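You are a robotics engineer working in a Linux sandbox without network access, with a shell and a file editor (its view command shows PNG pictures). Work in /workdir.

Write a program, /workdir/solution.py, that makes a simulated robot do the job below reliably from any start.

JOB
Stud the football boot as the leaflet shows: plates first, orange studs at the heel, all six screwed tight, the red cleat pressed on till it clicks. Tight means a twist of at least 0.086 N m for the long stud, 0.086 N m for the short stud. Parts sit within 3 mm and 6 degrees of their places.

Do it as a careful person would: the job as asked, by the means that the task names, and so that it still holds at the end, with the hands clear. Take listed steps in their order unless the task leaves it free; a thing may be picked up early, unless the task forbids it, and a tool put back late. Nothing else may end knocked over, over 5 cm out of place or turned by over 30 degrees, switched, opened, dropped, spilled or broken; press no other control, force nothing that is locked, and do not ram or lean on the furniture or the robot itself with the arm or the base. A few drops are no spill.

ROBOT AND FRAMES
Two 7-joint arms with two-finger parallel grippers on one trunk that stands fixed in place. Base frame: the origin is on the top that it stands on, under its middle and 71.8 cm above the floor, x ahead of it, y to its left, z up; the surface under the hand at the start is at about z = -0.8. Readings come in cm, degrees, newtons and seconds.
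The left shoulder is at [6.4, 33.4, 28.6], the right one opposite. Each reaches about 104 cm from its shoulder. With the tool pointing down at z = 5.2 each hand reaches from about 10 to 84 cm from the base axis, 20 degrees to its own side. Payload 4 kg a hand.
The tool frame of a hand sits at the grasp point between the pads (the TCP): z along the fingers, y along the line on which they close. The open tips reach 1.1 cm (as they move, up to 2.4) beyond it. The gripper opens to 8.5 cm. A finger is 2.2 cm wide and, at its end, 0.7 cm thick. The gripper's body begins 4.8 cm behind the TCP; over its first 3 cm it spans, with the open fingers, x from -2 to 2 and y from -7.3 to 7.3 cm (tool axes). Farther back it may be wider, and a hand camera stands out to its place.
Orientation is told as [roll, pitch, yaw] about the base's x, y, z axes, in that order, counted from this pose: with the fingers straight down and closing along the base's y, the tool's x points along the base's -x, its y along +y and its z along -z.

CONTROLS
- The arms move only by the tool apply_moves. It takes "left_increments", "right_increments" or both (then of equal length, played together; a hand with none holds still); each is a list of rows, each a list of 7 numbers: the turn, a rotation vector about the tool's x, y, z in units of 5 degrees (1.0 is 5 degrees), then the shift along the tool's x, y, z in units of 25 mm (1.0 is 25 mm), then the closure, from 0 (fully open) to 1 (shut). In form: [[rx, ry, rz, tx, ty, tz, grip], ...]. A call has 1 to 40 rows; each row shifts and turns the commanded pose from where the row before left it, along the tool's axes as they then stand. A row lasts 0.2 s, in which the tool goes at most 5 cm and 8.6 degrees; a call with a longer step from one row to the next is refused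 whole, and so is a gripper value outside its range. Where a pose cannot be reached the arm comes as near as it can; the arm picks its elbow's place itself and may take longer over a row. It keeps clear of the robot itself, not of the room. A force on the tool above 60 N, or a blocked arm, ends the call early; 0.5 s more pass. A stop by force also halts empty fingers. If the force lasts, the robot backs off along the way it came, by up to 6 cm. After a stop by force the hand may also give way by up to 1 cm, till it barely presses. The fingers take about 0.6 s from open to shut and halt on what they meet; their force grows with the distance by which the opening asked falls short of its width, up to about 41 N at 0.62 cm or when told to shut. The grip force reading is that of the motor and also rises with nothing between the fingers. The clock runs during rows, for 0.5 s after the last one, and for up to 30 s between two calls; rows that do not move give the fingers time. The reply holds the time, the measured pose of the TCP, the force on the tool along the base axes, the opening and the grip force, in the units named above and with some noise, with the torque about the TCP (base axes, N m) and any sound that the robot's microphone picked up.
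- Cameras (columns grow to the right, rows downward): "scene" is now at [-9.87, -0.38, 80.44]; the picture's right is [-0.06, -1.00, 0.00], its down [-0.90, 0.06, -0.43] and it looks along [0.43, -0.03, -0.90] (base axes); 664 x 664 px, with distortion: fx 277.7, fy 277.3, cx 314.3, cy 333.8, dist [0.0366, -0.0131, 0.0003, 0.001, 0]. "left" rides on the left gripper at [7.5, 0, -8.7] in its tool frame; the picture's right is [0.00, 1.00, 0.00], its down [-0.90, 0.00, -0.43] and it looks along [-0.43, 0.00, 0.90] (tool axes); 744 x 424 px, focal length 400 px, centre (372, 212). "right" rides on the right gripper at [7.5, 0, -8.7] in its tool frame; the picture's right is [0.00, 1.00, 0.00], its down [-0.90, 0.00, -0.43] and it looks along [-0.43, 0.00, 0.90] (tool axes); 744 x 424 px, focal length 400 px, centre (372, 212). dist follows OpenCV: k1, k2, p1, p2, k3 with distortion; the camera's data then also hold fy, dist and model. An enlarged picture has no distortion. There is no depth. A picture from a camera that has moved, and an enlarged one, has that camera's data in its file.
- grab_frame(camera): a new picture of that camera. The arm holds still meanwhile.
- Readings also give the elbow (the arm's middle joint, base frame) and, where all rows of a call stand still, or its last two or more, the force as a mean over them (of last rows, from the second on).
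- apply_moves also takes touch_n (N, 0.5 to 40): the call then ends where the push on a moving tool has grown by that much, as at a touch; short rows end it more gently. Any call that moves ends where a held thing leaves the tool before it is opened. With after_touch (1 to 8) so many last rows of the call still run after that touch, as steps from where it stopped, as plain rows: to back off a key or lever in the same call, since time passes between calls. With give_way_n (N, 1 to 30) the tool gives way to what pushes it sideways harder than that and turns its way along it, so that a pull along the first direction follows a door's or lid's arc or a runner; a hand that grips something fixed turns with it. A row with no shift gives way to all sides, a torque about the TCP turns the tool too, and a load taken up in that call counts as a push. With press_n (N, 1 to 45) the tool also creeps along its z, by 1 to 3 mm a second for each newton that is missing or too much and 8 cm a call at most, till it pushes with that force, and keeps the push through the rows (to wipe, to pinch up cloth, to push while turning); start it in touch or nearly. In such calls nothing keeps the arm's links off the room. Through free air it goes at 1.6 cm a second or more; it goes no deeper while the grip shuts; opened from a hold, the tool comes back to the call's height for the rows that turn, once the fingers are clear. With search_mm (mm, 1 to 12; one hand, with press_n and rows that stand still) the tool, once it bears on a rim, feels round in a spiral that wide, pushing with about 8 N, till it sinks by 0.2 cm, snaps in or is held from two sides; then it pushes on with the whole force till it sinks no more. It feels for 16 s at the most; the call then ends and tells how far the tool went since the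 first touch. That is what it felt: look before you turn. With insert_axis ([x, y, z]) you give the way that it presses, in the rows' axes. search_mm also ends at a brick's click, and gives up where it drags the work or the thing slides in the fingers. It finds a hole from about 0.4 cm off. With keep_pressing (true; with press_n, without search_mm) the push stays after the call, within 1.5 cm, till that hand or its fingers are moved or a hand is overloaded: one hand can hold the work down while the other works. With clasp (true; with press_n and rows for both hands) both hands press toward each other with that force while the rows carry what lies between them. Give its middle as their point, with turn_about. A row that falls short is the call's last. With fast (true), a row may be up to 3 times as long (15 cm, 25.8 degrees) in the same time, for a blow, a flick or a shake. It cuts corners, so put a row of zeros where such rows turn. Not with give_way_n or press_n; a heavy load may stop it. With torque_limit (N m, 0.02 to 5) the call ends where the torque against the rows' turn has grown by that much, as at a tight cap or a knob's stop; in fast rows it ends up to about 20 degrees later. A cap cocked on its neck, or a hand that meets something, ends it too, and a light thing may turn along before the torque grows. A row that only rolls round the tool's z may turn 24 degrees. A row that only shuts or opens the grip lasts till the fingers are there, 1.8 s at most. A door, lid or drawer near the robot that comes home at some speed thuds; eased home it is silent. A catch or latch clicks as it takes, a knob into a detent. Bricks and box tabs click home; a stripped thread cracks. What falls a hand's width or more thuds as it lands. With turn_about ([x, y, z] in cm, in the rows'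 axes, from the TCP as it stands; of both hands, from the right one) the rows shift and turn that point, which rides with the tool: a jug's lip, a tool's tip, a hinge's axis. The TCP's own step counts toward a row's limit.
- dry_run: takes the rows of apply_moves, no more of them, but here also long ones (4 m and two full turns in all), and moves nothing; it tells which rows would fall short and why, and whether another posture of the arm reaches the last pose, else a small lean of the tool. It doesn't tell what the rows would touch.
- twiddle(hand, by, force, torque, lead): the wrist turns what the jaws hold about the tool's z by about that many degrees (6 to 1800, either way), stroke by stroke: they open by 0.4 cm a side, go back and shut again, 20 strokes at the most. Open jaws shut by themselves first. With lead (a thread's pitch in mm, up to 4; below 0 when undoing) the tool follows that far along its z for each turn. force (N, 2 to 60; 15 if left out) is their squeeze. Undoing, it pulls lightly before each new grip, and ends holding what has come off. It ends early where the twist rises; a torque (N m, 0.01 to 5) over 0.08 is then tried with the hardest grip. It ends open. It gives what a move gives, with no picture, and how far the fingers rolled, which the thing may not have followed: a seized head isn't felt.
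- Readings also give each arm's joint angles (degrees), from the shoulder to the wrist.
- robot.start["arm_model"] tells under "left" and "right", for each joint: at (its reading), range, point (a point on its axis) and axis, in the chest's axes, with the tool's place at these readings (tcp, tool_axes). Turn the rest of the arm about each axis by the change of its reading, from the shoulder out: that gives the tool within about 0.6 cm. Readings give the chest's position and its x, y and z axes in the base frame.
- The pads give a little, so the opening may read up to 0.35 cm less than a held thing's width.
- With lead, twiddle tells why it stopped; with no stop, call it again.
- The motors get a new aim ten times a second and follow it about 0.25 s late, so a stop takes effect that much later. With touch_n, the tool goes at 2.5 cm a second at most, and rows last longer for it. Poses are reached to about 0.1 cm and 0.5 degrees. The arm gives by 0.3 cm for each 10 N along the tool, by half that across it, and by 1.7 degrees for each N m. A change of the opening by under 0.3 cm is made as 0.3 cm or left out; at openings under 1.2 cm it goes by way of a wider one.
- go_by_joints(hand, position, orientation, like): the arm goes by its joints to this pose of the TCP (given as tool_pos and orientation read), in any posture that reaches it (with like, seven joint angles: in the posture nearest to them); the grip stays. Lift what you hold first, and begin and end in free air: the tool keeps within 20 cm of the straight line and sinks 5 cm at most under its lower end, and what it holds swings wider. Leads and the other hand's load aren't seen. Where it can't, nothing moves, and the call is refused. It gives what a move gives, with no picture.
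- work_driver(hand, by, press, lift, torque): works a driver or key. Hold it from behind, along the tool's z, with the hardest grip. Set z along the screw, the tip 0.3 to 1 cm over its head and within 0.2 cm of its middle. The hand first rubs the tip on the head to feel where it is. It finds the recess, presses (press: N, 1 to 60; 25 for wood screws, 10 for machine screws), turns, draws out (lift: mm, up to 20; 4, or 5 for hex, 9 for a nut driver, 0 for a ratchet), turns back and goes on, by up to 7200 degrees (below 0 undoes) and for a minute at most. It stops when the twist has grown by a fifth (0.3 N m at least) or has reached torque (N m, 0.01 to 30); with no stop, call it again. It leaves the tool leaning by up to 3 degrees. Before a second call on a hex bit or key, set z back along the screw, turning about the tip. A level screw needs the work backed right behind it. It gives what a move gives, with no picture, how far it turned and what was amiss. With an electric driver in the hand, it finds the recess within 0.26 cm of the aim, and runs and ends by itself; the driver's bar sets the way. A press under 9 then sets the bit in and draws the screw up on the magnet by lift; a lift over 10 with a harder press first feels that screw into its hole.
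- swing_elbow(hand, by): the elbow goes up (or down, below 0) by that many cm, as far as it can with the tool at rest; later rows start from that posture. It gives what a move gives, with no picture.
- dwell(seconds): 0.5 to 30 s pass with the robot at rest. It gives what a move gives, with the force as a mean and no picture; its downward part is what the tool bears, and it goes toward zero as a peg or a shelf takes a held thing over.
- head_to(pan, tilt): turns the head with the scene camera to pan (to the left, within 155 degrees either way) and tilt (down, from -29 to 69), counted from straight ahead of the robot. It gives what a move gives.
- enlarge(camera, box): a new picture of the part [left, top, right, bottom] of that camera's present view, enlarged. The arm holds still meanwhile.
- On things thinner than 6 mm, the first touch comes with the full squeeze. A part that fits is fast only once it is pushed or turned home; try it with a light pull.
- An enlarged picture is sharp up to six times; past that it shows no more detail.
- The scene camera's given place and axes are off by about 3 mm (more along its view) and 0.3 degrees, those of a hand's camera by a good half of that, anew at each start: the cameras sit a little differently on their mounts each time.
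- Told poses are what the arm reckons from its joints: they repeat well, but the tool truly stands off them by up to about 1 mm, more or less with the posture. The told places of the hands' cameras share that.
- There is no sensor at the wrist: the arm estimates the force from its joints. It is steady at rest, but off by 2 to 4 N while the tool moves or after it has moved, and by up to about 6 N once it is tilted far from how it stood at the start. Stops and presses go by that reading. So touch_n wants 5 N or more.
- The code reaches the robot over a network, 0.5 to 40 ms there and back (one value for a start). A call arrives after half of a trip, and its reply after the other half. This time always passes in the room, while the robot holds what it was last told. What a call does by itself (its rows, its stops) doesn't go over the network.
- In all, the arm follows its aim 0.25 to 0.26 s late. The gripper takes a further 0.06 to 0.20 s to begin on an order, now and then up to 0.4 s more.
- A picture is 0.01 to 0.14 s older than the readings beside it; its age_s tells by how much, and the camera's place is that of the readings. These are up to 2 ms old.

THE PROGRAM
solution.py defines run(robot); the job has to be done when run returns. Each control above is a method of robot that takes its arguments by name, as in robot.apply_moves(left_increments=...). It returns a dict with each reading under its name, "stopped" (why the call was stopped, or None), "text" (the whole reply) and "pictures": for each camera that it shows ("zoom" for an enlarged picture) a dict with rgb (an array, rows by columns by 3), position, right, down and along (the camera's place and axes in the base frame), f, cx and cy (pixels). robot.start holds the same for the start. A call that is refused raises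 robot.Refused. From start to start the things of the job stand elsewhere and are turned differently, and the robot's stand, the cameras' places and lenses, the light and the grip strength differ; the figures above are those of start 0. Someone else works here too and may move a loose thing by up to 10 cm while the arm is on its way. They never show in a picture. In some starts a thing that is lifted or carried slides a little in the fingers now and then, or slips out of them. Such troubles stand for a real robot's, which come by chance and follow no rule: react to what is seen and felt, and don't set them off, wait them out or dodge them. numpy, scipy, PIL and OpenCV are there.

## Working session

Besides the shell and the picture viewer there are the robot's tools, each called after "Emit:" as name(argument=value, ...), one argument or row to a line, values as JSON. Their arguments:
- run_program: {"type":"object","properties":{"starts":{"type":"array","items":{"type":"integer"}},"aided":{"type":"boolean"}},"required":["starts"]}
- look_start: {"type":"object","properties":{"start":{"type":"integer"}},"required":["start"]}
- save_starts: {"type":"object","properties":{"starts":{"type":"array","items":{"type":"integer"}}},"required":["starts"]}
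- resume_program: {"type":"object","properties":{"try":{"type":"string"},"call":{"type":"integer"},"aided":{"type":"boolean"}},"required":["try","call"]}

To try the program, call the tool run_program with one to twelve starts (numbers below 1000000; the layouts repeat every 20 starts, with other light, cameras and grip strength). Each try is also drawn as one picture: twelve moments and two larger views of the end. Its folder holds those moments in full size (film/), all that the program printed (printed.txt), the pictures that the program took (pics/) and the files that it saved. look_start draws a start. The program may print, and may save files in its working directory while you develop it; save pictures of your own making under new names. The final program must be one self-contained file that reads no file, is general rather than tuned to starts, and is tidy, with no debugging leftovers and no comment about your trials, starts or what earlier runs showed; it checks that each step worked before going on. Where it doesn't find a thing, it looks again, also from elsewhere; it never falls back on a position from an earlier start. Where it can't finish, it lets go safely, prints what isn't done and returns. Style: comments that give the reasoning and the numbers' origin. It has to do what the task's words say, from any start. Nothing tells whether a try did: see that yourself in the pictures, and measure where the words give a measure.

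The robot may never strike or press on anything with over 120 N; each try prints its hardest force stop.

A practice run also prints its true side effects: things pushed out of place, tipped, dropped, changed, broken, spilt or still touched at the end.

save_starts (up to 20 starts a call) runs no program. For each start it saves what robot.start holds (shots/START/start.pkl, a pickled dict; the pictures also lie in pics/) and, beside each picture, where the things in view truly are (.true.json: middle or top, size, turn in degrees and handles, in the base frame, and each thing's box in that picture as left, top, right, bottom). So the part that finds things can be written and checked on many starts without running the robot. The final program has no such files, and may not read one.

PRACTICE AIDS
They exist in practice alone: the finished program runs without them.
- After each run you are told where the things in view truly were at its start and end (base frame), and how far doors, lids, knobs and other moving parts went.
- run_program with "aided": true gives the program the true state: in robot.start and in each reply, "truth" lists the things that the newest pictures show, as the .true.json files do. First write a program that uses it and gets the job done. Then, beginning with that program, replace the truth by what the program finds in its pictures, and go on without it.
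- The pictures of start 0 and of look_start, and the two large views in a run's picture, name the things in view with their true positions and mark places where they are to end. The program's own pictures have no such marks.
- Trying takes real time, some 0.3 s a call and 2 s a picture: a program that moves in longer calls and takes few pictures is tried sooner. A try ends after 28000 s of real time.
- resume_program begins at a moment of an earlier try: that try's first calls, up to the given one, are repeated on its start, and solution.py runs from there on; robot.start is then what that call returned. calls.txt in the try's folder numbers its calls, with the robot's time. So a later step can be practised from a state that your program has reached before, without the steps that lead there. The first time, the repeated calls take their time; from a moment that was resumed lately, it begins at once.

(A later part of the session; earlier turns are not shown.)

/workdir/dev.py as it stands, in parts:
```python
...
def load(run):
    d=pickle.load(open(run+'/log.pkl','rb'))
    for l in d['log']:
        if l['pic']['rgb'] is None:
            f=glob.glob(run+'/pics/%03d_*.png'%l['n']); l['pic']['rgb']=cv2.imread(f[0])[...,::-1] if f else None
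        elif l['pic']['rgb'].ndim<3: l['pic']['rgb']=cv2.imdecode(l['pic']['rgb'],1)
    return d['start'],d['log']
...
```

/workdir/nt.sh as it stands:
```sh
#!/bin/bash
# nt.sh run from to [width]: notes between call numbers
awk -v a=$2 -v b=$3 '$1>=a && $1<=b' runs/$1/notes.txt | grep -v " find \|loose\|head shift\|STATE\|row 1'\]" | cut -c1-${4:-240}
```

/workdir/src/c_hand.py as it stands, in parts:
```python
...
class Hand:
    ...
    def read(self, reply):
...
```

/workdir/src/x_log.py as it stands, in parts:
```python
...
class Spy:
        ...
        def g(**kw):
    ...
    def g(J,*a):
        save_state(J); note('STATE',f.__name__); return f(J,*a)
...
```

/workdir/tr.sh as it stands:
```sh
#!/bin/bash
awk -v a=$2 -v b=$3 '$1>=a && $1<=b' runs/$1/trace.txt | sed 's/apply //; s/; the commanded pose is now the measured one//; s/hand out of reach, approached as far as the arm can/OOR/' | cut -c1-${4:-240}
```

View /workdir/pics/a.png

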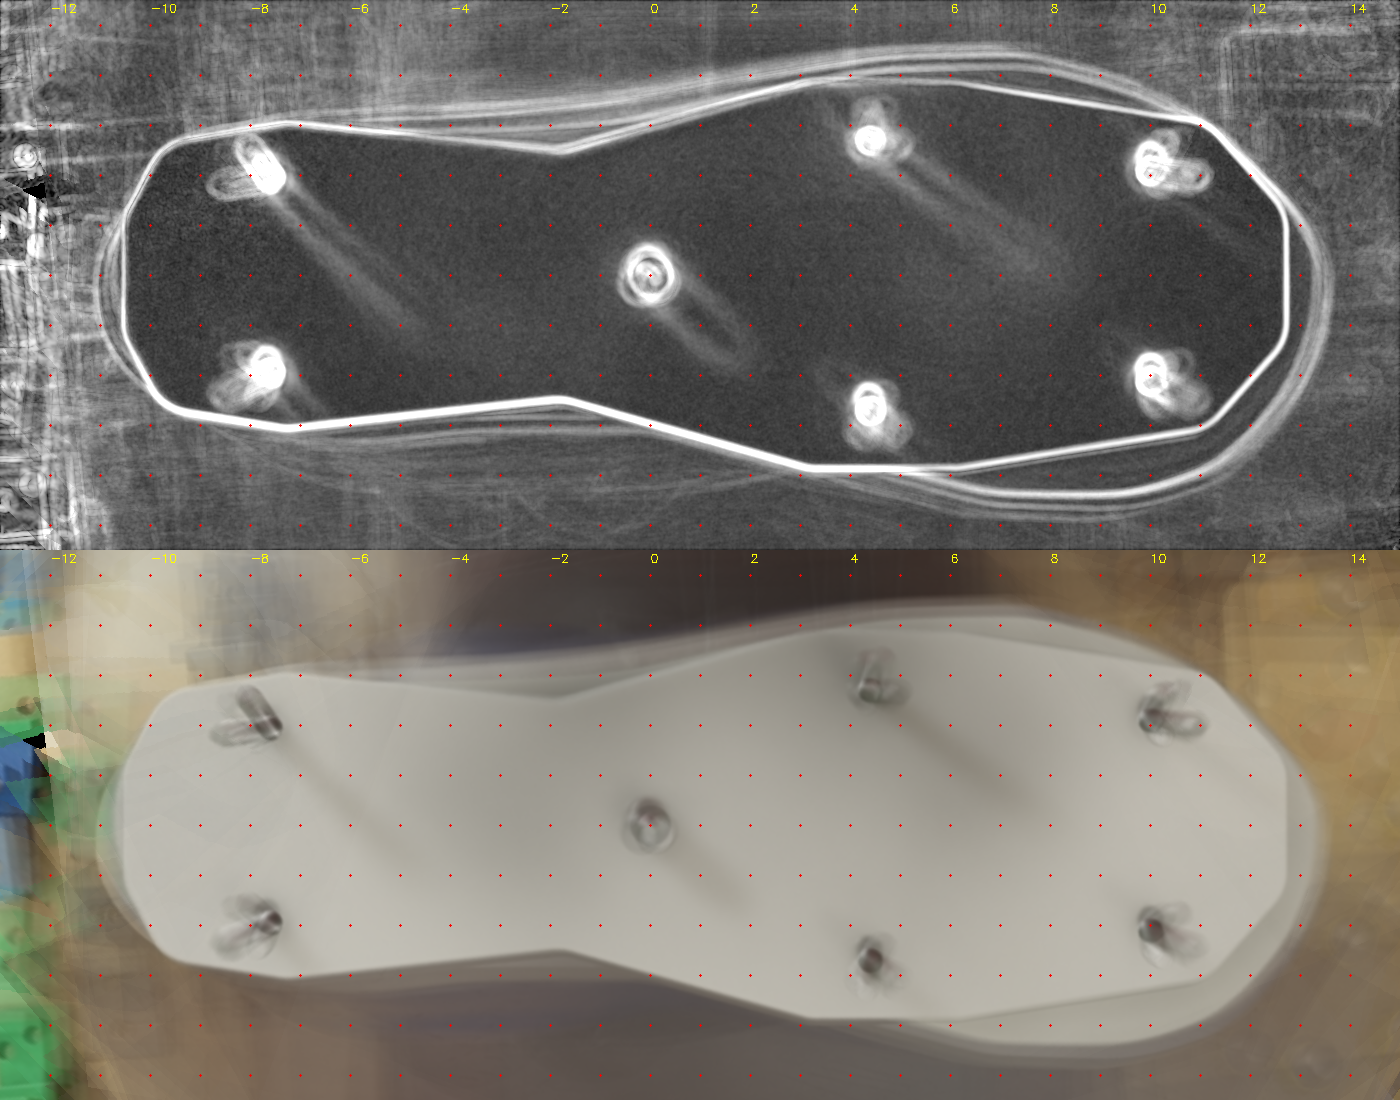

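```bash
cd /workdir && cat > t23.py <<'EOF'
import numpy as np, cv2
from scipy.optimize import minimize
from scipy.ndimage import map_coordinates, gaussian_filter
E=gaussian_filter(np.load('soleedge.npy'),1.0)
V=np.array([(-10.54,1.1),(-9.8,2.5),(-9.45,2.72),(-7.24,3.06),(-1.74,2.49),(3.16,3.86),(6.24,3.85),(10.94,3.09),(11.24,2.94),(12.72,1.33)])
def f(v):
    P=v.reshape(-1,2); P=np.vstack([[P[0,0],0],P,[P[-1,0],0]]); s=0
    for a,b,a0,b0 in zip(P,P[1:],Q,Q[1:]):
        n=int(np.linalg.norm(b0-a0)*25)+2; pts=np.linspace(a,b,n)
        for sg in (1,-1): s+=map_coordinates(E,[(5.5-sg*pts[:,1])*50,(pts[:,0]+13)*50],order=1).sum()
    return -s+20*((v-V.ravel())**2).sum()
Q=np.vstack([[V[0,0],0],V,[V[-1,0],0]])
print(np.round(minimize(f,V.ravel(),method='Powell').x.reshape(-1,2),2).tolist())
EOF
python t23.py; grep -h " cal " runs/019_start*/notes.txt | cut -c1-150; for k in 0 1 3 5 11 14 18 19; do python - <<EOF
import pickle
D=pickle.load(open('near.pkl','rb'))
last=None
for d in D:
    if d['run']=='019_start$k':
        b=[t for t in d['truth'] if t['name']=='football boot']
        if b and (b[0]['centre'],b[0]['yaw'])!=last: last=(b[0]['centre'],b[0]['yaw']); print($k,d['n'],last,b[0]['foot_top_z'],end=' | ')
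print()
EOF
done
```

```text
[[-10.54, 1.19], [-9.84, 2.48], [-9.4, 2.73], [-7.3, 3.07], [-1.72, 2.48], [3.13, 3.88], [6.15, 3.86], [10.97, 3.08], [11.25, 2.94], [12.72, 1.27]]
29 66s cal right [ 24.58 1.63 14.21 267.1 -0.05 -0.22 0.12 -0.04 0.04 0.05] [0.77 0.8 0.73 0.84]
52 116s cal left [ 24.6 1.61 14.05 266.92 -0.14 -0. 0.1 -0.25 -0.04 -0.02] [0.73 0.71 0.79 0.76]
30 67s cal right [ 23.43 4.37 14.37 274.55 -0.14 -0.03 0.1 -0.15 -0. -0.05] [0.77 0.75 0.73 0.84]
51 112s cal left [ 23.38 4.41 14.45 274.56 -0.09 0.18 0.19 0.23 -0.17 0.11] [0.72 0.76 0.83 0.83]
33 71s cal right [ 26.17 8.36 14.84 263.03 0.19 -0.16 0.2 -0.15 0.02 0.05] [0.82 0.85 0.76 0.86]
54 116s cal left [ 26.15 8.39 14.96 263.26 0.03 0.06 -0.19 0.03 0.03 -0.03] [0.71 0.78 0.8 0.78]
29 67s cal right [ 28.25 6.38 14.53 268.74 0.07 -0.02 0.29 -0.12 -0.16 0.19] [0.74 0.7 0.71 0.78]
50 114s cal left [ 28.16 6.37 14.63 268.73 0.06 0.17 0.26 -0.04 -0.25 0.15] [0.71 0.76 0.76 0.75]
34 75s cal right [ 26.31 8.19 14.32 270.46 -0.08 -0.02 0.08 0.35 0.02 -0.18] [0.46 0.47 0.46 0.71]
55 121s cal left [ 26.3 8.26 14.46 270.48 -0.05 0.06 0.16 0.04 0.14 -0.12] [0.65 0.64 0.75 0.68]
30 69s cal right [ 25.22 7.18 14.81 271.62 -0.05 0.12 0.1 -0.06 -0.05 -0.06] [0.84 0.84 0.79 0.87]
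52 116s cal left [ 25.31 7.16 14.8 271.4 -0.24 0.23 -0.11 -0.04 0.03 0.03] [0.68 0.73 0.79 0.78]
32 69s cal right [ 20.44 5.8 14.33 267.58 0.1 -0.17 0.26 -0.16 -0.01 0.07] [0.87 0.87 0.79 0.89]
53 116s cal left [ 20.37 5.75 14.37 267.8 -0.12 -0. -0.15 -0.08 -0.05 -0.08] [0.75 0.78 0.81 0.79]
33 75s cal right [ 29.85 5.65 14.55 260.33 0.1 -0.19 0.19 0.11 -0.15 0.18] [0.76 0.86 0.72 0.89]
55 123s cal left [ 29.87 5.57 14.51 260.53 0.04 0.08 -0.03 -0.26 -0.14 0.09] [0.7 0.83 0.81 0.79]
0 142 ([24.5, 0.4, 7.2], -93.0) [-0.8, 15.3] | 0 481 ([24.4, 0.4, 7.2], -93.0) [-0.8, 15.3] | 0 690 ([24.5, 0.3, 7.2], -93.0) [-0.8, 15.3] | 
1 72 ([23.5, 3.2, 7.6], -85.0) [-0.5, 15.6] | 1 87 ([23.6, 3.1, 7.6], -85.0) [-0.5, 15.6] | 1 462 ([23.6, 3.2, 7.6], -85.0) [-0.5, 15.6] | 1 818 ([23.7, 3.1, 7.6], -85.0) [-0.5, 15.6] | 1 864 ([23.6, 3.3, 7.6], -83.0) [-0.5, 15.6] | 1 1088 ([23.4, 2.7, 7.6], -84.0) [-0.5, 15.6] | 1 1155 ([23.5, 1.6, 8.9], -87.0) [-1.0, 18.9] | 1 1161 ([23.6, -0.7, 7.6], -88.0) [-0.5, 15.6] | 1 1382 ([23.6, -1.1, 7.6], -90.0) [-0.5, 15.6] | 
3 77 ([20.4, 4.6, 7.5], -92.0) [-0.6, 15.6] | 3 510 ([19.9, 4.3, 7.5], -93.0) [-0.6, 15.6] | 3 631 ([19.8, 4.2, 7.5], -93.0) [-0.6, 15.6] | 3 678 ([21.3, 3.0, 9.7], -80.0) [-1.2, 20.6] | 3 708 ([30.8, -1.6, 7.9], -44.0) [-0.7, 16.5] | 3 718 ([30.7, -1.6, 7.9], -45.0) [-0.7, 16.5] | 3 763 ([30.6, -1.7, 7.9], -45.0) [-0.7, 16.5] | 3 773 ([30.6, -1.7, 7.9], -46.0) [-0.7, 16.5] | 3 781 ([30.5, -1.7, 7.9], -46.0) [-0.7, 16.5] | 3 817 ([30.4, -1.7, 7.9], -46.0) [-0.7, 16.5] | 3 835 ([30.3, -1.7, 7.9], -47.0) [-0.7, 16.5] | 3 871 ([30.2, -1.8, 7.9], -47.0) [-0.7, 16.5] | 3 890 ([30.3, -2.2, 7.9], -47.0) [-0.7, 16.5] | 3 932 ([30.3, -2.6, 7.9], -46.0) [-0.7, 16.5] | 3 972 ([30.2, -2.7, 7.9], -46.0) [-0.7, 16.5] | 3 987 ([30.2, -3.0, 7.9], -46.0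) [-0.7, 16.5] | 3 1059 ([30.3, -3.5, 7.9], -46.0) [-0.7, 16.5] | 3 1109 ([30.2, -3.5, 7.9], -45.0) [-0.7, 16.5] | 3 1121 ([30.3, -3.9, 7.9], -46.0) [-0.7, 16.5] | 3 1223 ([30.3, -4.0, 7.9], -45.0) [-0.7, 16.5] | 3 1239 ([30.1, -4.1, 7.9], -46.0) [-0.7, 16.5] | 3 1245 ([30.0, -4.4, 7.9], -47.0) [-0.7, 16.5] | 3 1261 ([30.1, -4.8, 7.9], -47.0) [-0.7, 16.5] | 3 1281 ([30.1, -4.9, 7.9], -47.0) [-0.7, 16.5] | 3 1299 ([30.2, -5.5, 7.9], -47.0) [-0.7, 16.5] | 
5 75 ([29.6, 4.4, 7.7], -100.0) [-0.4, 15.7] | 5 336 ([29.6, 4.6, 7.7], -100.0) [-0.4, 15.7] | 5 657 ([29.6, 4.5, 7.7], -100.0) [-0.4, 15.7] | 5 767 ([29.4, 4.5, 7.7], -100.0) [-0.4, 15.7] | 5 809 ([29.5, 4.4, 7.7], -100.0) [-0.4, 15.7] | 5 943 ([29.8, 4.1, 7.7], -100.0) [-0.4, 15.7] | 5 1219 ([29.2, 3.4, 7.7], -100.0) [-0.4, 15.7] | 5 1511 ([29.2, 3.1, 7.7], -101.0) [-0.4, 15.7] | 
11 76 ([26.0, 7.2, 8.0], -97.0) [0.0, 16.1] | 11 637 ([26.1, 7.3, 8.0], -97.0) [0.0, 16.1] | 11 783 ([25.7, 7.1, 8.0], -98.0) [0.0, 16.1] | 11 983 ([26.2, 7.0, 8.0], -97.0) [0.0, 16.1] | 11 1029 ([26.1, 7.0, 8.0], -97.0) [0.0, 16.1] | 11 1220 ([25.5, 6.3, 8.0], -99.0) [0.0, 16.1] | 11 1510 ([25.3, 5.4, 8.0], -103.0) [0.0, 16.1] | 11 1526 ([25.3, 5.3, 8.0], -103.0) [0.0, 16.1] | 
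14 69 ([28.2, 5.2, 7.8], -91.0) [-0.3, 15.9] | 14 310 ([28.1, 5.2, 7.8], -91.0) [-0.3, 15.9] | 14 351 ([28.2, 5.2, 7.8], -91.0) [-0.3, 15.9] | 14 430 ([28.2, 5.3, 7.8], -91.0) [-0.3, 15.9] | 14 578 ([28.0, 5.1, 7.8], -91.0) [-0.3, 15.9] | 14 760 ([28.2, 5.0, 7.8], -91.0) [-0.3, 15.9] | 14 1071 ([27.2, 3.6, 7.8], -92.0) [-0.3, 15.9] | 14 1115 ([27.1, 3.5, 7.8], -91.0) [-0.3, 15.9] | 14 1364 ([26.9, 2.5, 7.8], -97.0) [-0.3, 15.9] | 14 1381 ([26.9, 2.3, 7.8], -97.0) [-0.3, 15.9] | 
18 77 ([26.3, 7.1, 7.6], -90.0) [-0.5, 15.7] | 18 334 ([26.3, 7.2, 7.6], -89.0) [-0.5, 15.7] | 18 362 ([26.2, 7.4, 7.6], -90.0) [-0.5, 15.7] | 18 401 ([26.2, 7.4, 7.6], -89.0) [-0.5, 15.7] | 18 415 ([26.2, 7.5, 7.6], -89.0) [-0.5, 15.7] | 18 520 ([26.2, 7.7, 7.6], -89.0) [-0.5, 15.7] | 18 546 ([26.3, 7.7, 7.6], -89.0) [-0.5, 15.7] | 18 699 ([26.1, 7.6, 7.6], -89.0) [-0.5, 15.7] | 18 794 ([24.7, 7.4, 7.6], -90.0) [-0.5, 15.7] | 18 809 ([24.5, 7.3, 7.6], -90.0) [-0.5, 15.7] | 18 835 ([24.4, 7.2, 7.6], -90.0) [-0.5, 15.7] | 18 1024 ([24.7, 7.2, 7.6], -89.0) [-0.5, 15.7] | 18 1051 ([25.0, 7.1, 7.6], -89.0) [-0.5, 15.7] | 18 1497 ([24.9, 7.1, 7.6], -89.0) [-0.5, 15.7] | 18 1818 ([24.8, 7.1, 7.6], -90.0) [-0.5, 15.7] | 
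19 74 ([25.3, 5.9, 7.9], -88.0) [-0.1, 16.0] | 19 380 ([25.4, 5.9, 7.9], -88.0) [-0.1, 16.0] | 19 483 ([25.3, 6.0, 7.9], -88.0) [-0.1, 16.0] | 19 750 ([25.4, 6.1, 7.9], -88.0) [-0.1, 16.0] | 19 790 ([25.3, 6.1, 7.9], -88.0) [-0.1, 16.0] | 19 896 ([24.9, 5.7, 7.9], -88.0) [-0.1, 16.0] | 19 937 ([24.9, 5.6, 7.9], -88.0) [-0.1, 16.0] | 19 1065 ([25.0, 5.6, 7.9], -88.0) [-0.1, 16.0] | 19 1330 ([24.3, 4.6, 7.9], -90.0) [-0.1, 16.0] | 19 1430 ([24.4, 4.6, 7.9], -90.0) [-0.1, 16.0] | 19 1621 ([24.4, 4.1, 7.9], -91.0) [-0.1, 16.0] | 
```

```bash
cd /workdir && ./nt.sh 019_start3 440 720 250; echo; ./nt.sh 019_start1 1000 1165 250
```

```text
443 803s pin [ 20.43 5.79 14.33 267.54] [ 0.03 0.01 0. -0.18] [-0.02 0.03 -0. 0.02] 0.79
443 803s is on [-0.05 0.03 0. ] 0.8 0.7 long [22.7, 13.3, 15.8] y54.0 t0
449 815s height 0.15 False
450 816s SITE first short stud on the blue plate
460 832s [((1.85), 1), ((0.85), 179), ((0.5), 55), ((0.49), 48)]
460 832s short stud [ 26.2 -20.17 0.88] 0.0 0.87 0.92
460 832s grasp right [ 26.35 -20.07 2.78] [-0.15 -0.09 -0.98] [ 0.82 0.54 -0.17] 18.13 2.7 {'lean': -10, 'direct': True, 't': ([-0.18, 0. , 2.65]), 'worth': 19.0} ((0.1506092629569032), (2.514007640408554)) (([ 26.35, -20.07, 2.78]), ([-0.15, -0.09, 
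464 841s near [ 26.2 -20.16 0.9 ] [-0. 0.01 0.02] 0.89 0.94
467 846s closed [-0. 0.02 -0.01] 1.8
471 853s in hand [-0.05 -0. -0.01] [17.45 1.56 18.96] 0.77 0.84 1.8 short [17.5, 1.5, 19.0] y179.0 t0
471 853s pin [ 20.43 5.78 14.33 267.73] [ 0.02 -0.01 -0. 0.08] [-0.02 -0.01 0. -0.08] 0.79
473 855s settled [ 0.01 -0.02 1.21]
475 861s touch [0.01 0.01 0.65] [ 2.5 -1.7 -1.2]
476 861s TEXT ['the right tool went since the first touch: [-0.13, -0.11, -0.08]']
476 878s search [-0.11 -0.11 0.56] [10.6 -5.2 6. ]
479 881s TROUBLE the right hand was stopped on its way
484 892s set down [-0.31 -0.03 0.02] 1.8
496 910s [((1.85), 0), ((0.89), 179), ((0.5), 48), ((0.44), 52)]
496 910s short stud [ 25.86 -20.25 0.77] 0.0 0.87 0.92
496 910s grasp right [ 26.01 -20.16 2.67] [-0.15 -0.09 -0.98] [ 0.82 0.54 -0.17] 17.42 2.7 {'lean': -10, 'direct': True, 't': ([-0.18, 0. , 2.65]), 'worth': 19.0} ((0.04325229133976423), (2.406650668886493)) (([ 26.01, -20.16, 2.67]), ([-0.15, -0.09,
500 919s near [ 25.86 -20.25 0.8 ] [-0. 0.01 0.03] 0.71 0.89
506 927s closed [0.06 0.05 0.08] 1.8
510 934s in hand [-0.11 -0.01 0.13] [16.76 1.24 18.89] 0.86 0.84 1.8 short [16.9, 1.2, 19.1] y178.0 t0
510 934s pin [ 19.99 5.51 14.33 266.46] [ 0.06 -0. -0. 0.09] [-0.01 -0.01 -0. -0.08] 0.77
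515 939s settled [-0.01 0.02 1.13]
517 945s touch [-0.11 0.04 0.37] [ 1.2 -0.2 -0.4]
523 951s pin [ 20.03 5.52 14.33 266.45] [ 0.05 0.01 -0. -0.02] [-0.02 0.02 -0. -0.09] 0.77
523 951s is on [-0.01 0.01 0. ] 0.88 0.63 short [17.1, 1.3, 16.0] y-161.0 t0
530 970s stroke 270 [1.75, 1.75] 19.4 [-0.02 -0.02 0.02] [ 3.1 0.8 -3.2] short [17.0, 1.3, 16.0] y-72.0 t0
535 985s stroke 540 [1.75, 1.75] 22.6 [-0.02 -0.02 0.04] [ 1.9 0. -0.1] short [17.0, 1.3, 15.9] y16.0 t0
540 1001s stroke 810 [1.75, 1.75] 23.4 [-0.02 0. 0.11] [ 2.5 -1.1 -0.2] short [17.0, 1.3, 15.9] y105.0 t0
546 1015s stroke 945 [1.8, 1.8] 23.2 [-0.04 0.03 0.07] [ 3.7 0.2 -2.5] short [17.0, 1.3, 15.8] y-30.0 t0
551 1027s stroke 1080 [1.8, 1.8] 23.4 [-0.03 0.04 0.09] [ 4.1 0. -1.2] short [17.0, 1.3, 15.8] y-165.0 t0
556 1039s stroke 1215 [1.8, 1.8] 23.8 [-0.03 0.06 0.09] [ 4.1 1.2 -2. ] short [17.0, 1.3, 15.8] y59.0 t0
561 1052s stroke 1350 [1.8, 1.8] 28.1 [-0.07 0.15 0.1 ] [3.2 4.4 0.2] short [17.0, 1.3, 15.7] y-77.0 t0
566 1065s stroke 1485 [1.8, 1.8] 23.4 [-0.11 0.19 0.13] [4.4 2.1 0. ] short [17.0, 1.3, 15.7] y148.0 t0
571 1077s stroke 1620 [1.8, 1.8] 27.1 [-0.11 0.18 0.11] [ 4.6 5. -1.3] short [17.0, 1.3, 15.7] y12.0 t0
576 1089s stroke 1755 [1.8, 1.8] 28.1 [-0.14 0.2 0.07] [ 4.5 6. -1.5] short [17.0, 1.3, 15.6] y-121.0 t0
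581 1102s stroke 1890 [1.8, 1.8] 23.8 [-0.25 0.22 0.1 ] [ 5.2 7.8 -0.8] short [17.0, 1.3, 15.6] y108.0 t0
597 1123s stroke 2025 [1.8, 1.8, 1.8, 1.8, 1.8, 1.8, 1.8, 1.8, 1.8, 1.8, 1.8, 1.8, 1.8] 27.4 [-0.33 0.21 0.1 ] [ 3.2 7.7 -0.3] short [17.0, 1.3, 15.6] y-28.0 t0
613 1145s stroke 2160 [1.8, 1.8, 1.8, 1.8, 1.8, 1.8, 1.8, 1.8, 1.8, 1.8, 1.8, 1.8, 1.8] 23.8 [-0.36 0.04 0.12] [-0.7 7.3 -0.7] short [17.0, 1.2, 15.6] y-162.0 t0
624 1160s stroke 2239 [1.8, 1.8, 1.8, 1.8, 1.73, 1.68, 1.73, 1.8] 27.2 [-0.29 -0.2 0.11] [-0.2 1.7 -1.3] short [16.9, 1.2, 15.5] y159.0 t0
631 1167s pin [ 19.86 5.4 14.33 267.13] [-0.17 -0.13 -0. 0.68] [-0.01 0.02 -0. 0.03] 0.79
631 1167s is on [-0.05 0.01 0. ] 0.9 0.55 short [16.9, 1.2, 15.5] y159.0 t0
637 1178s height 0.14 False
638 1180s SITE second short stud on the blue plate
649 1196s [((1.87), 0), ((0.85), 174), ((0.47), 56), ((0.36), 53)]
649 1196s short stud [ 23.28 -25.39 0.84] 0.0 0.92 0.91
649 1196s grasp right [ 23.64 -25.29 2.77] [-0.33 -0.1 -0.94] [ 0.9 0.27 -0.34] 16.98 2.7 {'lean': -20, 'direct': True, 't': ([-0.37, 0. , 2.68]), 'worth': 18.0} ((0.11497608386049192), (2.374607667162543)) (([ 23.64, -25.29, 2.77]), ([-0.33, -0.1 , 
653 1205s near [ 23.29 -25.38 0.89] [0.01 0.01 0.04] 0.77 0.88
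662 1216s closed [-0.04 0.05 0.07] 1.68
666 1223s in hand [-0.06 0.02 -0.11] [22.32 0.95 18.99] 0.76 0.88 1.68 short [22.2, 0.9, 18.9] y111.0 t0
666 1223s pin [ 19.84 5.41 14.33 267.06] [ 0.01 -0.03 -0. -0.07] [-0.03 -0. 0. 0.06] 0.77
671 1228s settled [-0.04 -0.03 1.2 ]
673 1233s touch [ 0.11 -0.01 0.7 ] [3.3 0.5 0.6]
674 1233s TEXT ['the right tool went since the first touch: [0.01, -0.02, -0.11]']
674 1250s search [ 0.14 -0.03 0.57] [ 2.5 -4.1 -1.8]
678 1253s in hand [-0.02 -0.08 -0.01] [22.18 1.08 19.17] 0.56 0.93 1.68 short [22.0, 1.0, 19.0] y110.0 t17
678 1253s pin [ 20.07 3.84 14.33 269.1 ] [ 0.23 -1.57 0. 2.04] [ 0.01 0.01 -0. 0.01] 0.24
679 1253s TEXT ['stopped in row 4 (right hand): the held thing left the tool; the commanded pose is now the measured one']
682 1258s TROUBLE the short stud slipped out of the fingers
683 1267s set down [ 3.18 30.32 36.22] 0.0
694 1285s [((1.86), 2), ((0.98), 174), ((0.57), 42), ((0.53), 41)]
694 1285s short stud [ 21.33 -14.75 0.81] 0.0 0.82 0.91
694 1285s grasp right [ 21.51 -14.71 2.71] [-0.17 -0.04 -0.98] [-0.95 -0.24 0.17] 17.41 2.7 {'lean': 10, 'direct': True, 't': ([0.18, 0. , 2.65]), 'worth': 19.0} ((0.0805811084724591), (3.910689861753262)) (([ 21.51, -14.71, 2.71]), ([-0.17, -0.04, -
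698 1296s near [ 21.34 -14.74 0.85] [0.01 0.02 0.04] 0.87 0.91
704 1304s closed [ 0.01 -0.04 0.04] 1.73
708 1313s in hand [-0.03 0.01 -0.02] [34.81 -1.11 18.87] 0.76 0.73 1.73 short [34.8, -1.1, 18.9] y-161.0 t0
708 1313s pin [ 30.07 -0.49 14.33 313.47] [ 0.34 -0.45 0. -3.73] [ 0.03 -0.02 0. -0.04] 0.59
710 1315s in hand [-0.01 -0. -0. ] [35.01 -1.81 18.93] 0.75 0.71 1.73 short [35.0, -1.8, 19.0] y-165.0 t0
710 1315s pin [ 30.14 -0.45 14.33 313.35] [ 0.08 0.04 0. -0.12] [ 0.02 0.03 -0. 0.12] 0.55
711 1316s settled [0.47 0.22 2.3 ]
713 1321s touch [0.71 0.27 2.28] [ 0.8 -1.9 1. ]
714 1321s TEXT ['the right tool went since the first touch: [-0.1, -0.16, 0.01]']
714 1338s search [0.73 0.13 2.24] [3.7 2.2 8. ]
718 1341s in hand [ 0.01 -0.03 -0.01] [34.94 -1.99 18.56] 0.8 0.63 1.68 short [35.0, -2.0, 18.7] y-162.0 t7
718 1341s pin [ 30.02 -0.52 14.33 313.08] [-0.12 -0.07 0. -0.27] [ 0.02 0.02 -0. 0.14] 0.57
719 1343s settled [0.52 0.07 2.24]

1000 1755s stroke 1732 [1.68, 1.68] 22.9 [-0.07 -0.03 0.03] [-0.5 1.6 -0.4] short [22.6, -5.7, 15.7] y-41.0 t0
1005 1762s stroke 1781 [1.68, 1.68] 28.9 [-0.13 -0.03 0.03] [0.2 1.5 0.2] short [22.6, -5.7, 15.7] y-85.0 t0
1010 1770s stroke 1829 [1.68, 1.68] 22.9 [-0.11 -0.03 0.02] [-1.2 2. -0.5] short [22.6, -5.7, 15.7] y-131.0 t0
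1015 1778s stroke 1878 [1.63, 1.63] 29.7 [-0.06 -0.03 0.03] [-0.1 1.5 0.4] short [22.6, -5.7, 15.7] y-174.0 t0
1020 1786s stroke 1926 [1.68, 1.68] 22.7 [-0.09 -0.04 0.06] [ 0.1 0.8 -0.7] short [22.6, -5.7, 15.7] y140.0 t0
1025 1794s stroke 1975 [1.68, 1.68] 29.8 [-0.11 -0.02 0.04] [-0.3 -0.3 -0.4] short [22.6, -5.7, 15.7] y94.0 t0
1033 1805s stroke 2024 [1.68, 1.68, 1.68, 1.68, 1.68] 22.4 [-0.09 -0.06 0.02] [ 0.4 1.1 -0.2] short [22.6, -5.7, 15.7] y50.0 t0
1041 1816s stroke 2072 [1.63, 1.63, 1.63, 1.63, 1.63] 29.2 [-0.06 -0.05 0.09] [-0.8 1.6 0.2] short [22.6, -5.7, 15.7] y5.0 t0
1049 1826s stroke 2121 [1.68, 1.68, 1.68, 1.68, 1.68] 23.4 [-0.14 -0.02 0.03] [-0.1 1.4 0.1] short [22.6, -5.7, 15.7] y-40.0 t0
1057 1836s stroke 2169 [1.68, 1.68, 1.68, 1.68, 1.68] 29.0 [-0.07 -0.05 0.04] [ 0.5 0.3 -0.3] short [22.6, -5.8, 15.6] y-86.0 t0
1065 1846s stroke 2218 [1.68, 1.68, 1.68, 1.68, 1.68] 22.3 [-0.11 -0.07 0.02] [-0.7 3.9 -0.7] short [22.6, -5.8, 15.6] y-131.0 t0
1073 1856s stroke 2266 [1.68, 1.68, 1.68, 1.68, 1.68] 28.8 [-0.13 -0.16 0.01] [-0.3 0.8 -0.9] short [22.6, -5.9, 15.6] y-174.0 t0
1081 1867s stroke 2315 [1.68, 1.68, 1.68, 1.73, 1.76] 25.3 [-0.18 -0.58 -0.01] [ -1.3 -10. 2.6] short [22.3, -6.2, 15.6] y152.0 t0
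1088 1874s pin [ 23.21 3.94 14.37 276.3 ] [-0.25 -0.56 -0. -0.99] [ 0.03 -0. -0. 0.07] 0.8
1088 1874s is on [-0.06 -0.02 -0. ] 0.79 0.59 short [22.3, -6.3, 15.6] y152.0 t0
1094 1886s height 0.16 False
1095 1887s SITE second short stud on the green plate
1105 1903s [((1.7), 91), ((1.7), 90), ((1.13), 80), ((1.13), 80)]
1105 1903s short stud [ 38.49 -31.66 0.1 ] 90.35 0.8 0.98
1105 1903s grasp right [ 38.34 -32.44 1.98] [ 0.06 0.34 -0.94] [-0.17 -0.92 -0.35] 7.9 2.7 {'lean': 70, 'direct': False, 't': ([1.88, 0. , 1.53]), 'worth': (8.737390800244974), 'rest': 0, 'set_lean': (60.0), 'drop': (0.11918850661767216)} ((0.0883057
1109 1921s near [ 38.53 -31.64 0.2 ] [0.04 0.02 0.1 ] 0.8 0.94
1113 1928s closed [ 0.08 -0. 0.05] 1.63
1121 1947s set down [0.08 0.01 0.22] 1.63
1134 1971s [((1.82), 0), ((0.86), 174), ((0.55), 49), ((0.51), 53)]
1134 1971s short stud [ 28.96 -23.99 0.94] 0.0 0.9 0.87
1134 1971s grasp right [ 29.13 -23.92 2.85] [-0.16 -0.07 -0.98] [ 0.91 0.38 -0.17] 18.54 2.7 {'lean': -10, 'direct': True, 't': ([-0.18, 0. , 2.65]), 'worth': 19.0} ((0.17381459996826465), (5.426709882207149)) (([ 29.13, -23.92, 2.85]), ([-0.16, -0.0
1138 1979s near [ 28.97 -23.99 0.96] [ 0. -0. 0.01] 0.89 0.92
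1142 1986s closed [-0.08 -0.05 0. ] 1.73
1146 1992s in hand [-0.06 -0.01 -0.07] [26.14 -6.24 19.05] 0.79 0.83 1.73 short [26.2, -6.3, 19.1] y-55.0 t0
1146 1992s pin [ 23.23 3.93 14.37 276. ] [-0.02 0.41 -0. 0.76] [ 0. -0.01 -0. 0. ] 0.71
1148 1994s settled [-0. 0.02 1.18]
1150 2000s touch [-0.01 0.01 0.69] [-0.5 0.5 -0.7]
1151 2000s TEXT ['the right tool went since the first touch: [0.0, -0.01, -0.1]']
1151 2017s search [-0. 0.01 0.57] [ 6.4 -4.3 2.4]
1155 2020s in hand [-0.06 -0.03 0.28] [25.77 -5.62 18.54] 0.74 0.91 1.73 short [25.9, -5.6, 18.7] y-60.0 t9
1155 2020s pin [ 21.87 4.52 14.37 275.49] [-1.36 0.59 0. -0.51] [-0. 0.01 0. -0. ] 0.34
1161 2027s in hand [ 0.04 -0.01 0.05] [26.01 -6.88 19.01] 0.7 0.82 1.73 short [26.2, -6.9, 19.2] y-64.0 t9
1161 2027s pin [ 23.37 3.11 14.37 271.3 ] [-0.29 0.1 -0. -0.73] [-0. -0. 0. -0.] 0.2
```

```bash
cd /workdir && ./tr.sh 019_start18 78 86 200; for k in 0 1 3 5 11 14 18 19; do echo "== $k"; grep -E " in hand | touch \[| search " runs/019_start$k/notes.txt | awk '/in hand/{h=$0; sub(/.*in hand /,"",h); split(h,a,"]"); hh=a[1]"]"; n=split($0,b," "); kind=""; for(i=1;i<=n;i++) if(b[i]~/^(green|blue|black|red|long|short)$/) kind=b[i]} / touch /{t=$0; sub(/.*touch /,"",t); print $1,kind,hh,t}' | head -14; done
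```

```text
78 158.7 l 4  [27.05,-1.78,18.57] [0.0,-20.0,-177.4] F [-1.7,0.7,-0.1] g 2.61 34.6 q [38,30,-14,94,-10,68,-49] green [26.6,-1.8,16.4] y-87.0 t0 
79 159.7 l 2  [26.94,-1.77,18.58] [0.0,-20.0,-177.4] F [-0.9,1.3,0.4] g 2.61 35.1 q [38,30,-14,94,-10,68,-49] green [26.5,-1.8,16.4] y-87.0 t0 
80 160.6 l 2  [27.0,-1.85,18.61] [0.0,-20.0,-177.4] F [-0.7,1.1,-1.0] g 2.61 34.9 q [38,30,-14,94,-10,68,-49] green [26.6,-1.9,16.4] y-87.0 t0 
81 161.5 l 2  [27.01,-1.85,18.61] [0.0,-20.0,-177.4] F [-0.6,1.1,-1.0] g 2.61 34.5 q [38,30,-14,94,-10,68,-49] green [26.6,-1.9,16.4] y-87.0 t0 
82 168.7 l 35 {'touch_n': 5} [27.12,-1.8,17.12] [0.0,-20.0,-177.4] F [-0.5,-0.1,1.2] g 2.61 35.0 q [38,32,-14,95,-9,66,-48] green [26.8,-1.8,16.2] y-88.0 t0 ['touch']
83 170.4 l 6 {'touch_n': 5} [27.1,-1.82,17.0] [0.0,-20.0,-177.4] F [-1.3,1.2,0.8] g 2.61 35.4 q [38,32,-14,96,-9,66,-48] green [26.8,-1.8,16.1] y-88.0 t0 
84 171.6 l 2  [27.11,-1.79,16.94] [0.0,-19.9,-177.4] F [0.1,0.9,0.9] g 3.27 0.2 q [38,32,-14,96,-9,66,-48] green [26.8,-1.8,16.1] y-88.0 t0 
85 172.9 l 4  [27.08,-1.83,19.42] [0.0,-19.9,-177.4] F [-0.5,0.8,-0.7] g 3.27 0.1 q [38,30,-14,94,-10,70,-49] green [26.8,-1.8,16.2] y-88.0 t0 
86 174.2 l 3  [27.09,-1.81,24.52] [0.0,-19.9,-177.4] F [-0.1,1.8,-1.8] g 3.27 0.1 q [38,26,-14,89,-10,78,-51] green [26.8,-1.8,16.2] y-88.0 t0 
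== 0
145 blue [-0.03 -0.03 0.05] [ 0.08 -0.12 0.07] [-0.8 1.3 -0.4]
292  [-0.03 0.02 -0.03] [-0.01 0.02 0.24] [-2.2 4. 1.7]
348 short [-0.12 0.01 0.14] [-0.01 0.01 0.47] [-0.3 2.4 2.7]
516 short [-0.08 0.03 0.17] [0.06 0.01 0.51] [-1.8 -1. 11.7]
556 short [-0.05 0.02 0.05] [0.02 0.01 0.61] [0.6 2.1 0.2]
== 1
81 green [-0.03 -0.03 -0.01] [ 0.17 0.01 -0.16] [-2.5 0.3 0. ]
114 blue [-0.05 -0.01 -0.12] [ 0.03 -0.02 0.06] [-3.5 -0.5 3.6]
145 black [ 0.04 -0.03 -0.11] [ 0.14 -0.03 -0.12] [-1.7 -1. 4.8]
181  [-0.01 0.01 -0.02] [-0.02 0.02 0.23] [-0.5 -0.9 1.4]
239 long [-0.02 -0. 0.04] [-0.06 -0.03 0.52] [-0.6 1.2 1.1]
353 long [-0.09 -0. 0.12] [0.01 0.03 0.52] [-1. 1. 4.9]
497 short [0. 0.02 0.02] [0.01 0.01 0.57] [0.1 0.9 0.4]
672 short [-0.09 -0.02 0.04] [-0. 0.04 0.57] [-0.8 3.6 4.5]
857 short [-0.08 -0. 0.12] [-0.01 -0.01 0.73] [-0.4 0.2 -1.6]
1150 short [-0.06 -0.01 -0.07] [-0.01 0.01 0.69] [-0.5 0.5 -0.7]
1177 short [ 0.04 -0.01 -0.08] [-0. 0.05 0.62] [0.4 1. 0.3]
== 3
85 green [-0.03 -0.02 -0.03] [ 0.17 0.02 -0.1 ] [-0.3 -0.8 3.1]
118 blue [ 0.02 0.02 -0.01] [ 0.05 -0.02 -0.02] [ 0. 1. 10.1]
156 black [ 0.06 -0.01 -0.12] [ 0.11 -0.05 0.09] [0.8 0.1 0.6]
191  [ 0.02 0.02 -0.12] [0.04 0.03 0.2 ] [ 0.7 -1. 1.7]
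250 long [-0.03 0.04 0. ] [ 0.04 -0. 0.59] [0.7 0.4 0.9]
365 long [-0.06 0.01 0.03] [0.1 0.03 0.57] [ 1.1 -2. 5.2]
475 short [-0.05 -0. -0.01] [0.01 0.01 0.65] [ 2.5 -1.7 -1.2]
517 short [-0.11 -0.01 0.13] [-0.11 0.04 0.37] [ 1.2 -0.2 -0.4]
673 short [-0.06 0.02 -0.11] [ 0.11 -0.01 0.7 ] [3.3 0.5 0.6]
713 short [-0.01 -0. -0. ] [0.71 0.27 2.28] [ 0.8 -1.9 1. ]
721 short [ 0.01 -0.03 -0.01] [0.75 0.15 2.3 ] [ 1.4 -1.2 0. ]
730 short [-0.01 0.02 0.01] [0.75 0.02 2.19] [ 0.5 -1.8 -0.5]
768 short [0.02 0.01 0.03] [0.65 0.28 2.33] [ 1.5 -3.1 0.9]
776 short [-0.03 -0.04 0. ] [0.76 0.31 2.27] [ 2.6 -1.4 -0.5]
== 5
78 green [-0.05 0.03 0.05] [ 0.07 0.02 -0.11] [2.7 1.7 1.1]
109 blue [-0.03 -0.01 0.07] [ 0.01 0.07 -0.09] [2.1 3.6 2.1]
139 black [ 0.02 0.05 -0.02] [ 0. -0. 0.01] [2.3 2.1 2.7]
170  [ 0. 0.04 -0.01] [-0.04 -0.02 0.63] [-1.8 -1.1 1. ]
227 long [-0.08 0.04 0.08] [-0.02 -0. 0.54] [-0.5 -0.6 3.4]
651 short [-0.02 0.03 -0.08] [ 0.08 -0.01 0.61] [-0.2 0.6 -0.6]
803 short [-0.05 0.02 0.04] [ 0.05 -0.02 0.63] [ 0.5 -0.2 0.6]
983 short [0. 0.02 0.04] [-0.02 -0. 0.57] [-0.4 0.2 -0.1]
1257 short [-0.06 0.02 0.02] [-0.05 0.02 0.62] [-0.8 1.4 1.1]
== 11
79 green [ 0.01 -0.03 -0.08] [ 0.16 -0.04 -0.02] [1.2 2.2 0.8]
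116 blue [-0.06 0.01 0.06] [-0.04 -0.07 -0.06] [-1.8 1.4 7.2]
148 black [-0.02 -0. 0.01] [ 0.04 -0.03 -0.01] [-0.8 2.3 8.7]
183  [ 0.04 0.02 -0.12] [ 0.02 -0.01 0.17] [ 0.2 -0.2 1.2]
552 long [-0.01 -0.01 0.09] [0.02 0.02 0.6 ] [ 0.5 -0.7 0.6]
674 short [-0.09 0.03 0.14] [-0.08 0.02 0.4 ] [-2. 0.2 4.1]
818 short [ 0.01 0.05 -0.06] [-0.02 0. 0.62] [0. 1.6 0. ]
1023 short [0.01 0.03 0.02] [0.03 0.04 0.53] [ 1.4 -0.7 1.4]
1256 short [-0.02 0.02 0.05] [-0.02 -0.01 0.61] [1.6 0.5 0.8]
== 14
73 green [0.02 0.01 0.08] [ 0.1 -0.05 -0.07] [-1.6 -0.9 -1.2]
107 blue [-0.05 0.05 0.08] [ 0.05 -0.02 -0.07] [-1.7 -1. 1.3]
137 black [-0. 0.04 0.04] [-0.03 0.01 -0.07] [-2.1 -1.4 6.1]
173  [-0.01 -0.01 -0.06] [-0.02 0.05 0.17] [ 0.9 -0.5 2.5]
225 long [-0.02 0. 0.06] [0.01 0.01 0.58] [ 0.7 0. -0.7]
345 long [0. 0. 0.06] [-0.05 0.02 0.5 ] [ 0.1 -1.7 3.1]
465 short [-0.07 -0.01 -0.01] [-0.01 -0.01 0.6 ] [ 0.1 -0.8 1. ]
615 short [-0.06 0.02 0.05] [0. 0.01 0.58] [ 0.7 -1.1 1. ]
796 short [-0.08 -0.02 0.03] [ 0.04 -0. 0.65] [ 0.2 -2.1 1.2]
1108 short [-0.04 -0.03 -0.01] [0.03 0.02 0.7 ] [ 1. -1.4 2. ]
== 18
83 green [ 0. -0.01 -0.07] [ 0.09 -0.02 -0.09] [-1.3 1.2 0.8]
118 blue [-0.01 0.03 0.01] [-0.02 -0.09 0.08] [ 0.4 -2.6 4. ]
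151 black [ 0.03 -0.02 -0.13] [ 0.1 -0.01 0.09] [ 0.3 1. -0.3]
193  [-0.08 -0.01 -0.09] [0. 0.03 0.89] [ 1.2 -0.5 -1.1]
245 long [-0.02 -0.01 -0.28] [0.03 0.04 0.84] [2.7 0.4 0.4]
397 long [-0.03 -0.04 -0.08] [0.02 0.06 0.77] [2.8 0.1 0.8]
408 long [-0.05 0.05 -0.05] [-0.01 0.03 0.69] [ 2.1 -0.2 2. ]
587 short [-0.04 0. -0.21] [-0.01 -0.09 0.7 ] [0.3 0.4 0.5]
870 short [0.02 0.01 0.07] [ 0.29 -0.04 0.44] [ 5.5 1.4 -1.6]
1084 short [-0.06 -0.01 0.46] [-0.02 -0.02 0.38] [ 3. 0.4 -0.8]
1114 short [-0.08 -0.01 -0.11] [-0.03 -0.01 0.51] [ 2.3 -2. 14.6]
1491 short [-0.12 0.01 -0.16] [ 0.11 -0.11 0.51] [ 1.9 -2.9 3. ]
== 19
81 green [-0.04 -0.01 -0.07] [ 0.16 -0. -0.1 ] [-0.4 0.3 3.4]
121 blue [-0. -0.01 0.01] [ 0.02 -0.05 -0.01] [0.1 0.5 7.2]
158 black [-0.04 -0.01 0.02] [ 0.08 -0.03 -0.04] [0.6 0.9 0.9]
374 long [ 0.01 -0.01 0.01] [0.02 0.02 0.57] [ 0.2 -0.6 4.8]
641 long [0.03 0.01 0.08] [0. 0. 0.53] [-0.6 -0.2 4.3]
784 short [-0.07 0.01 0.14] [-0.09 0.01 0.49] [-3. -0.8 5.2]
931 short [-0.07 -0.01 0.2 ] [0.03 0.01 0.47] [-0.3 -0.6 2.4]
1102 short [-0.08 -0.02 0.2 ] [ 0.05 -0.05 0.42] [0.4 1.7 4.9]
1424 short [-0. 0.01 -0.06] [ 0.02 -0. 0.58] [ 0.2 0.9 -0.1]
```

```bash
cd /workdir && cat > slides.py <<'EOF'
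import re,sys,numpy as np
from scipy.spatial.transform import Rotation
FD=np.diag([-1.,1,-1]); np.set_printoptions(precision=2,suppress=True)
for run in sys.argv[1:]:
    notes=open('runs/'+run+'/notes.txt').read().split('\n')
    tr={int(l.split()[0]):l for l in open('runs/'+run+'/trace.txt')}
    def rel(n):
        while 'enlarge' in tr[n]: n-=1
        l=tr[n]; g=re.findall(r'\[(.*?)\]',l)
        p=np.array(eval(g[0])); R=Rotation.from_euler('xyz',eval(g[1]),True).as_matrix()@FD
        m=re.search(r'(\w+) ?\w? +\[([^\]]*)\] y(\S+) t(\S+)',l)
        return R.T@(np.array(eval(m[2]))-p),m[1],m[4]
    c=None
    for x in notes:
        if ' closed ' in x: c=int(x.split()[0])
        if ' in hand ' in x and c:
            n=int(x.split()[0]); a,b=rel(c),rel(n); c0=c; c=None
            if np.abs(b[0]-a[0]).max()>0.17 or int(b[2])>2: print(run,c0,n,b[1],b[0]-a[0],'tilt',a[2],b[2],'est',re.findall(r'\[(.*?)\]',x)[0])
EOF
python slides.py 019_start{0,1,3,5,11,14,18,19} 01[4-7]_start0 2>&1 | tail -30; grep -il "slid\|slip" runs/*/printed.txt runs/*/*.json 2>/dev/null | head; ls runs/019_start0
```

```text
019_start5 970 974 short [-0.18  0.02 -0.04] tilt 0 0 est 0. 0.02 0.04
019_start19 631 635 long [ 0.18 -0.    0.09] tilt 0 0 est 0.03 0.01 0.08
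Traceback (most recent call last):
  File "/workdir/slides.py", line 5, in <module>
    notes=open('runs/'+run+'/notes.txt').read().split('\n')
          ~~~~^^^^^^^^^^^^^^^^^^^^^^^^^^
FileNotFoundError: [Errno 2] No such file or directory: 'runs/01[4-7]_start0/notes.txt'
runs/019_start0/printed.txt
runs/019_start3/printed.txt
calls.txt
film
film.png
log.pkl
notes.txt
pics
printed.txt
solution.py
states.pkl
trace.txt
```

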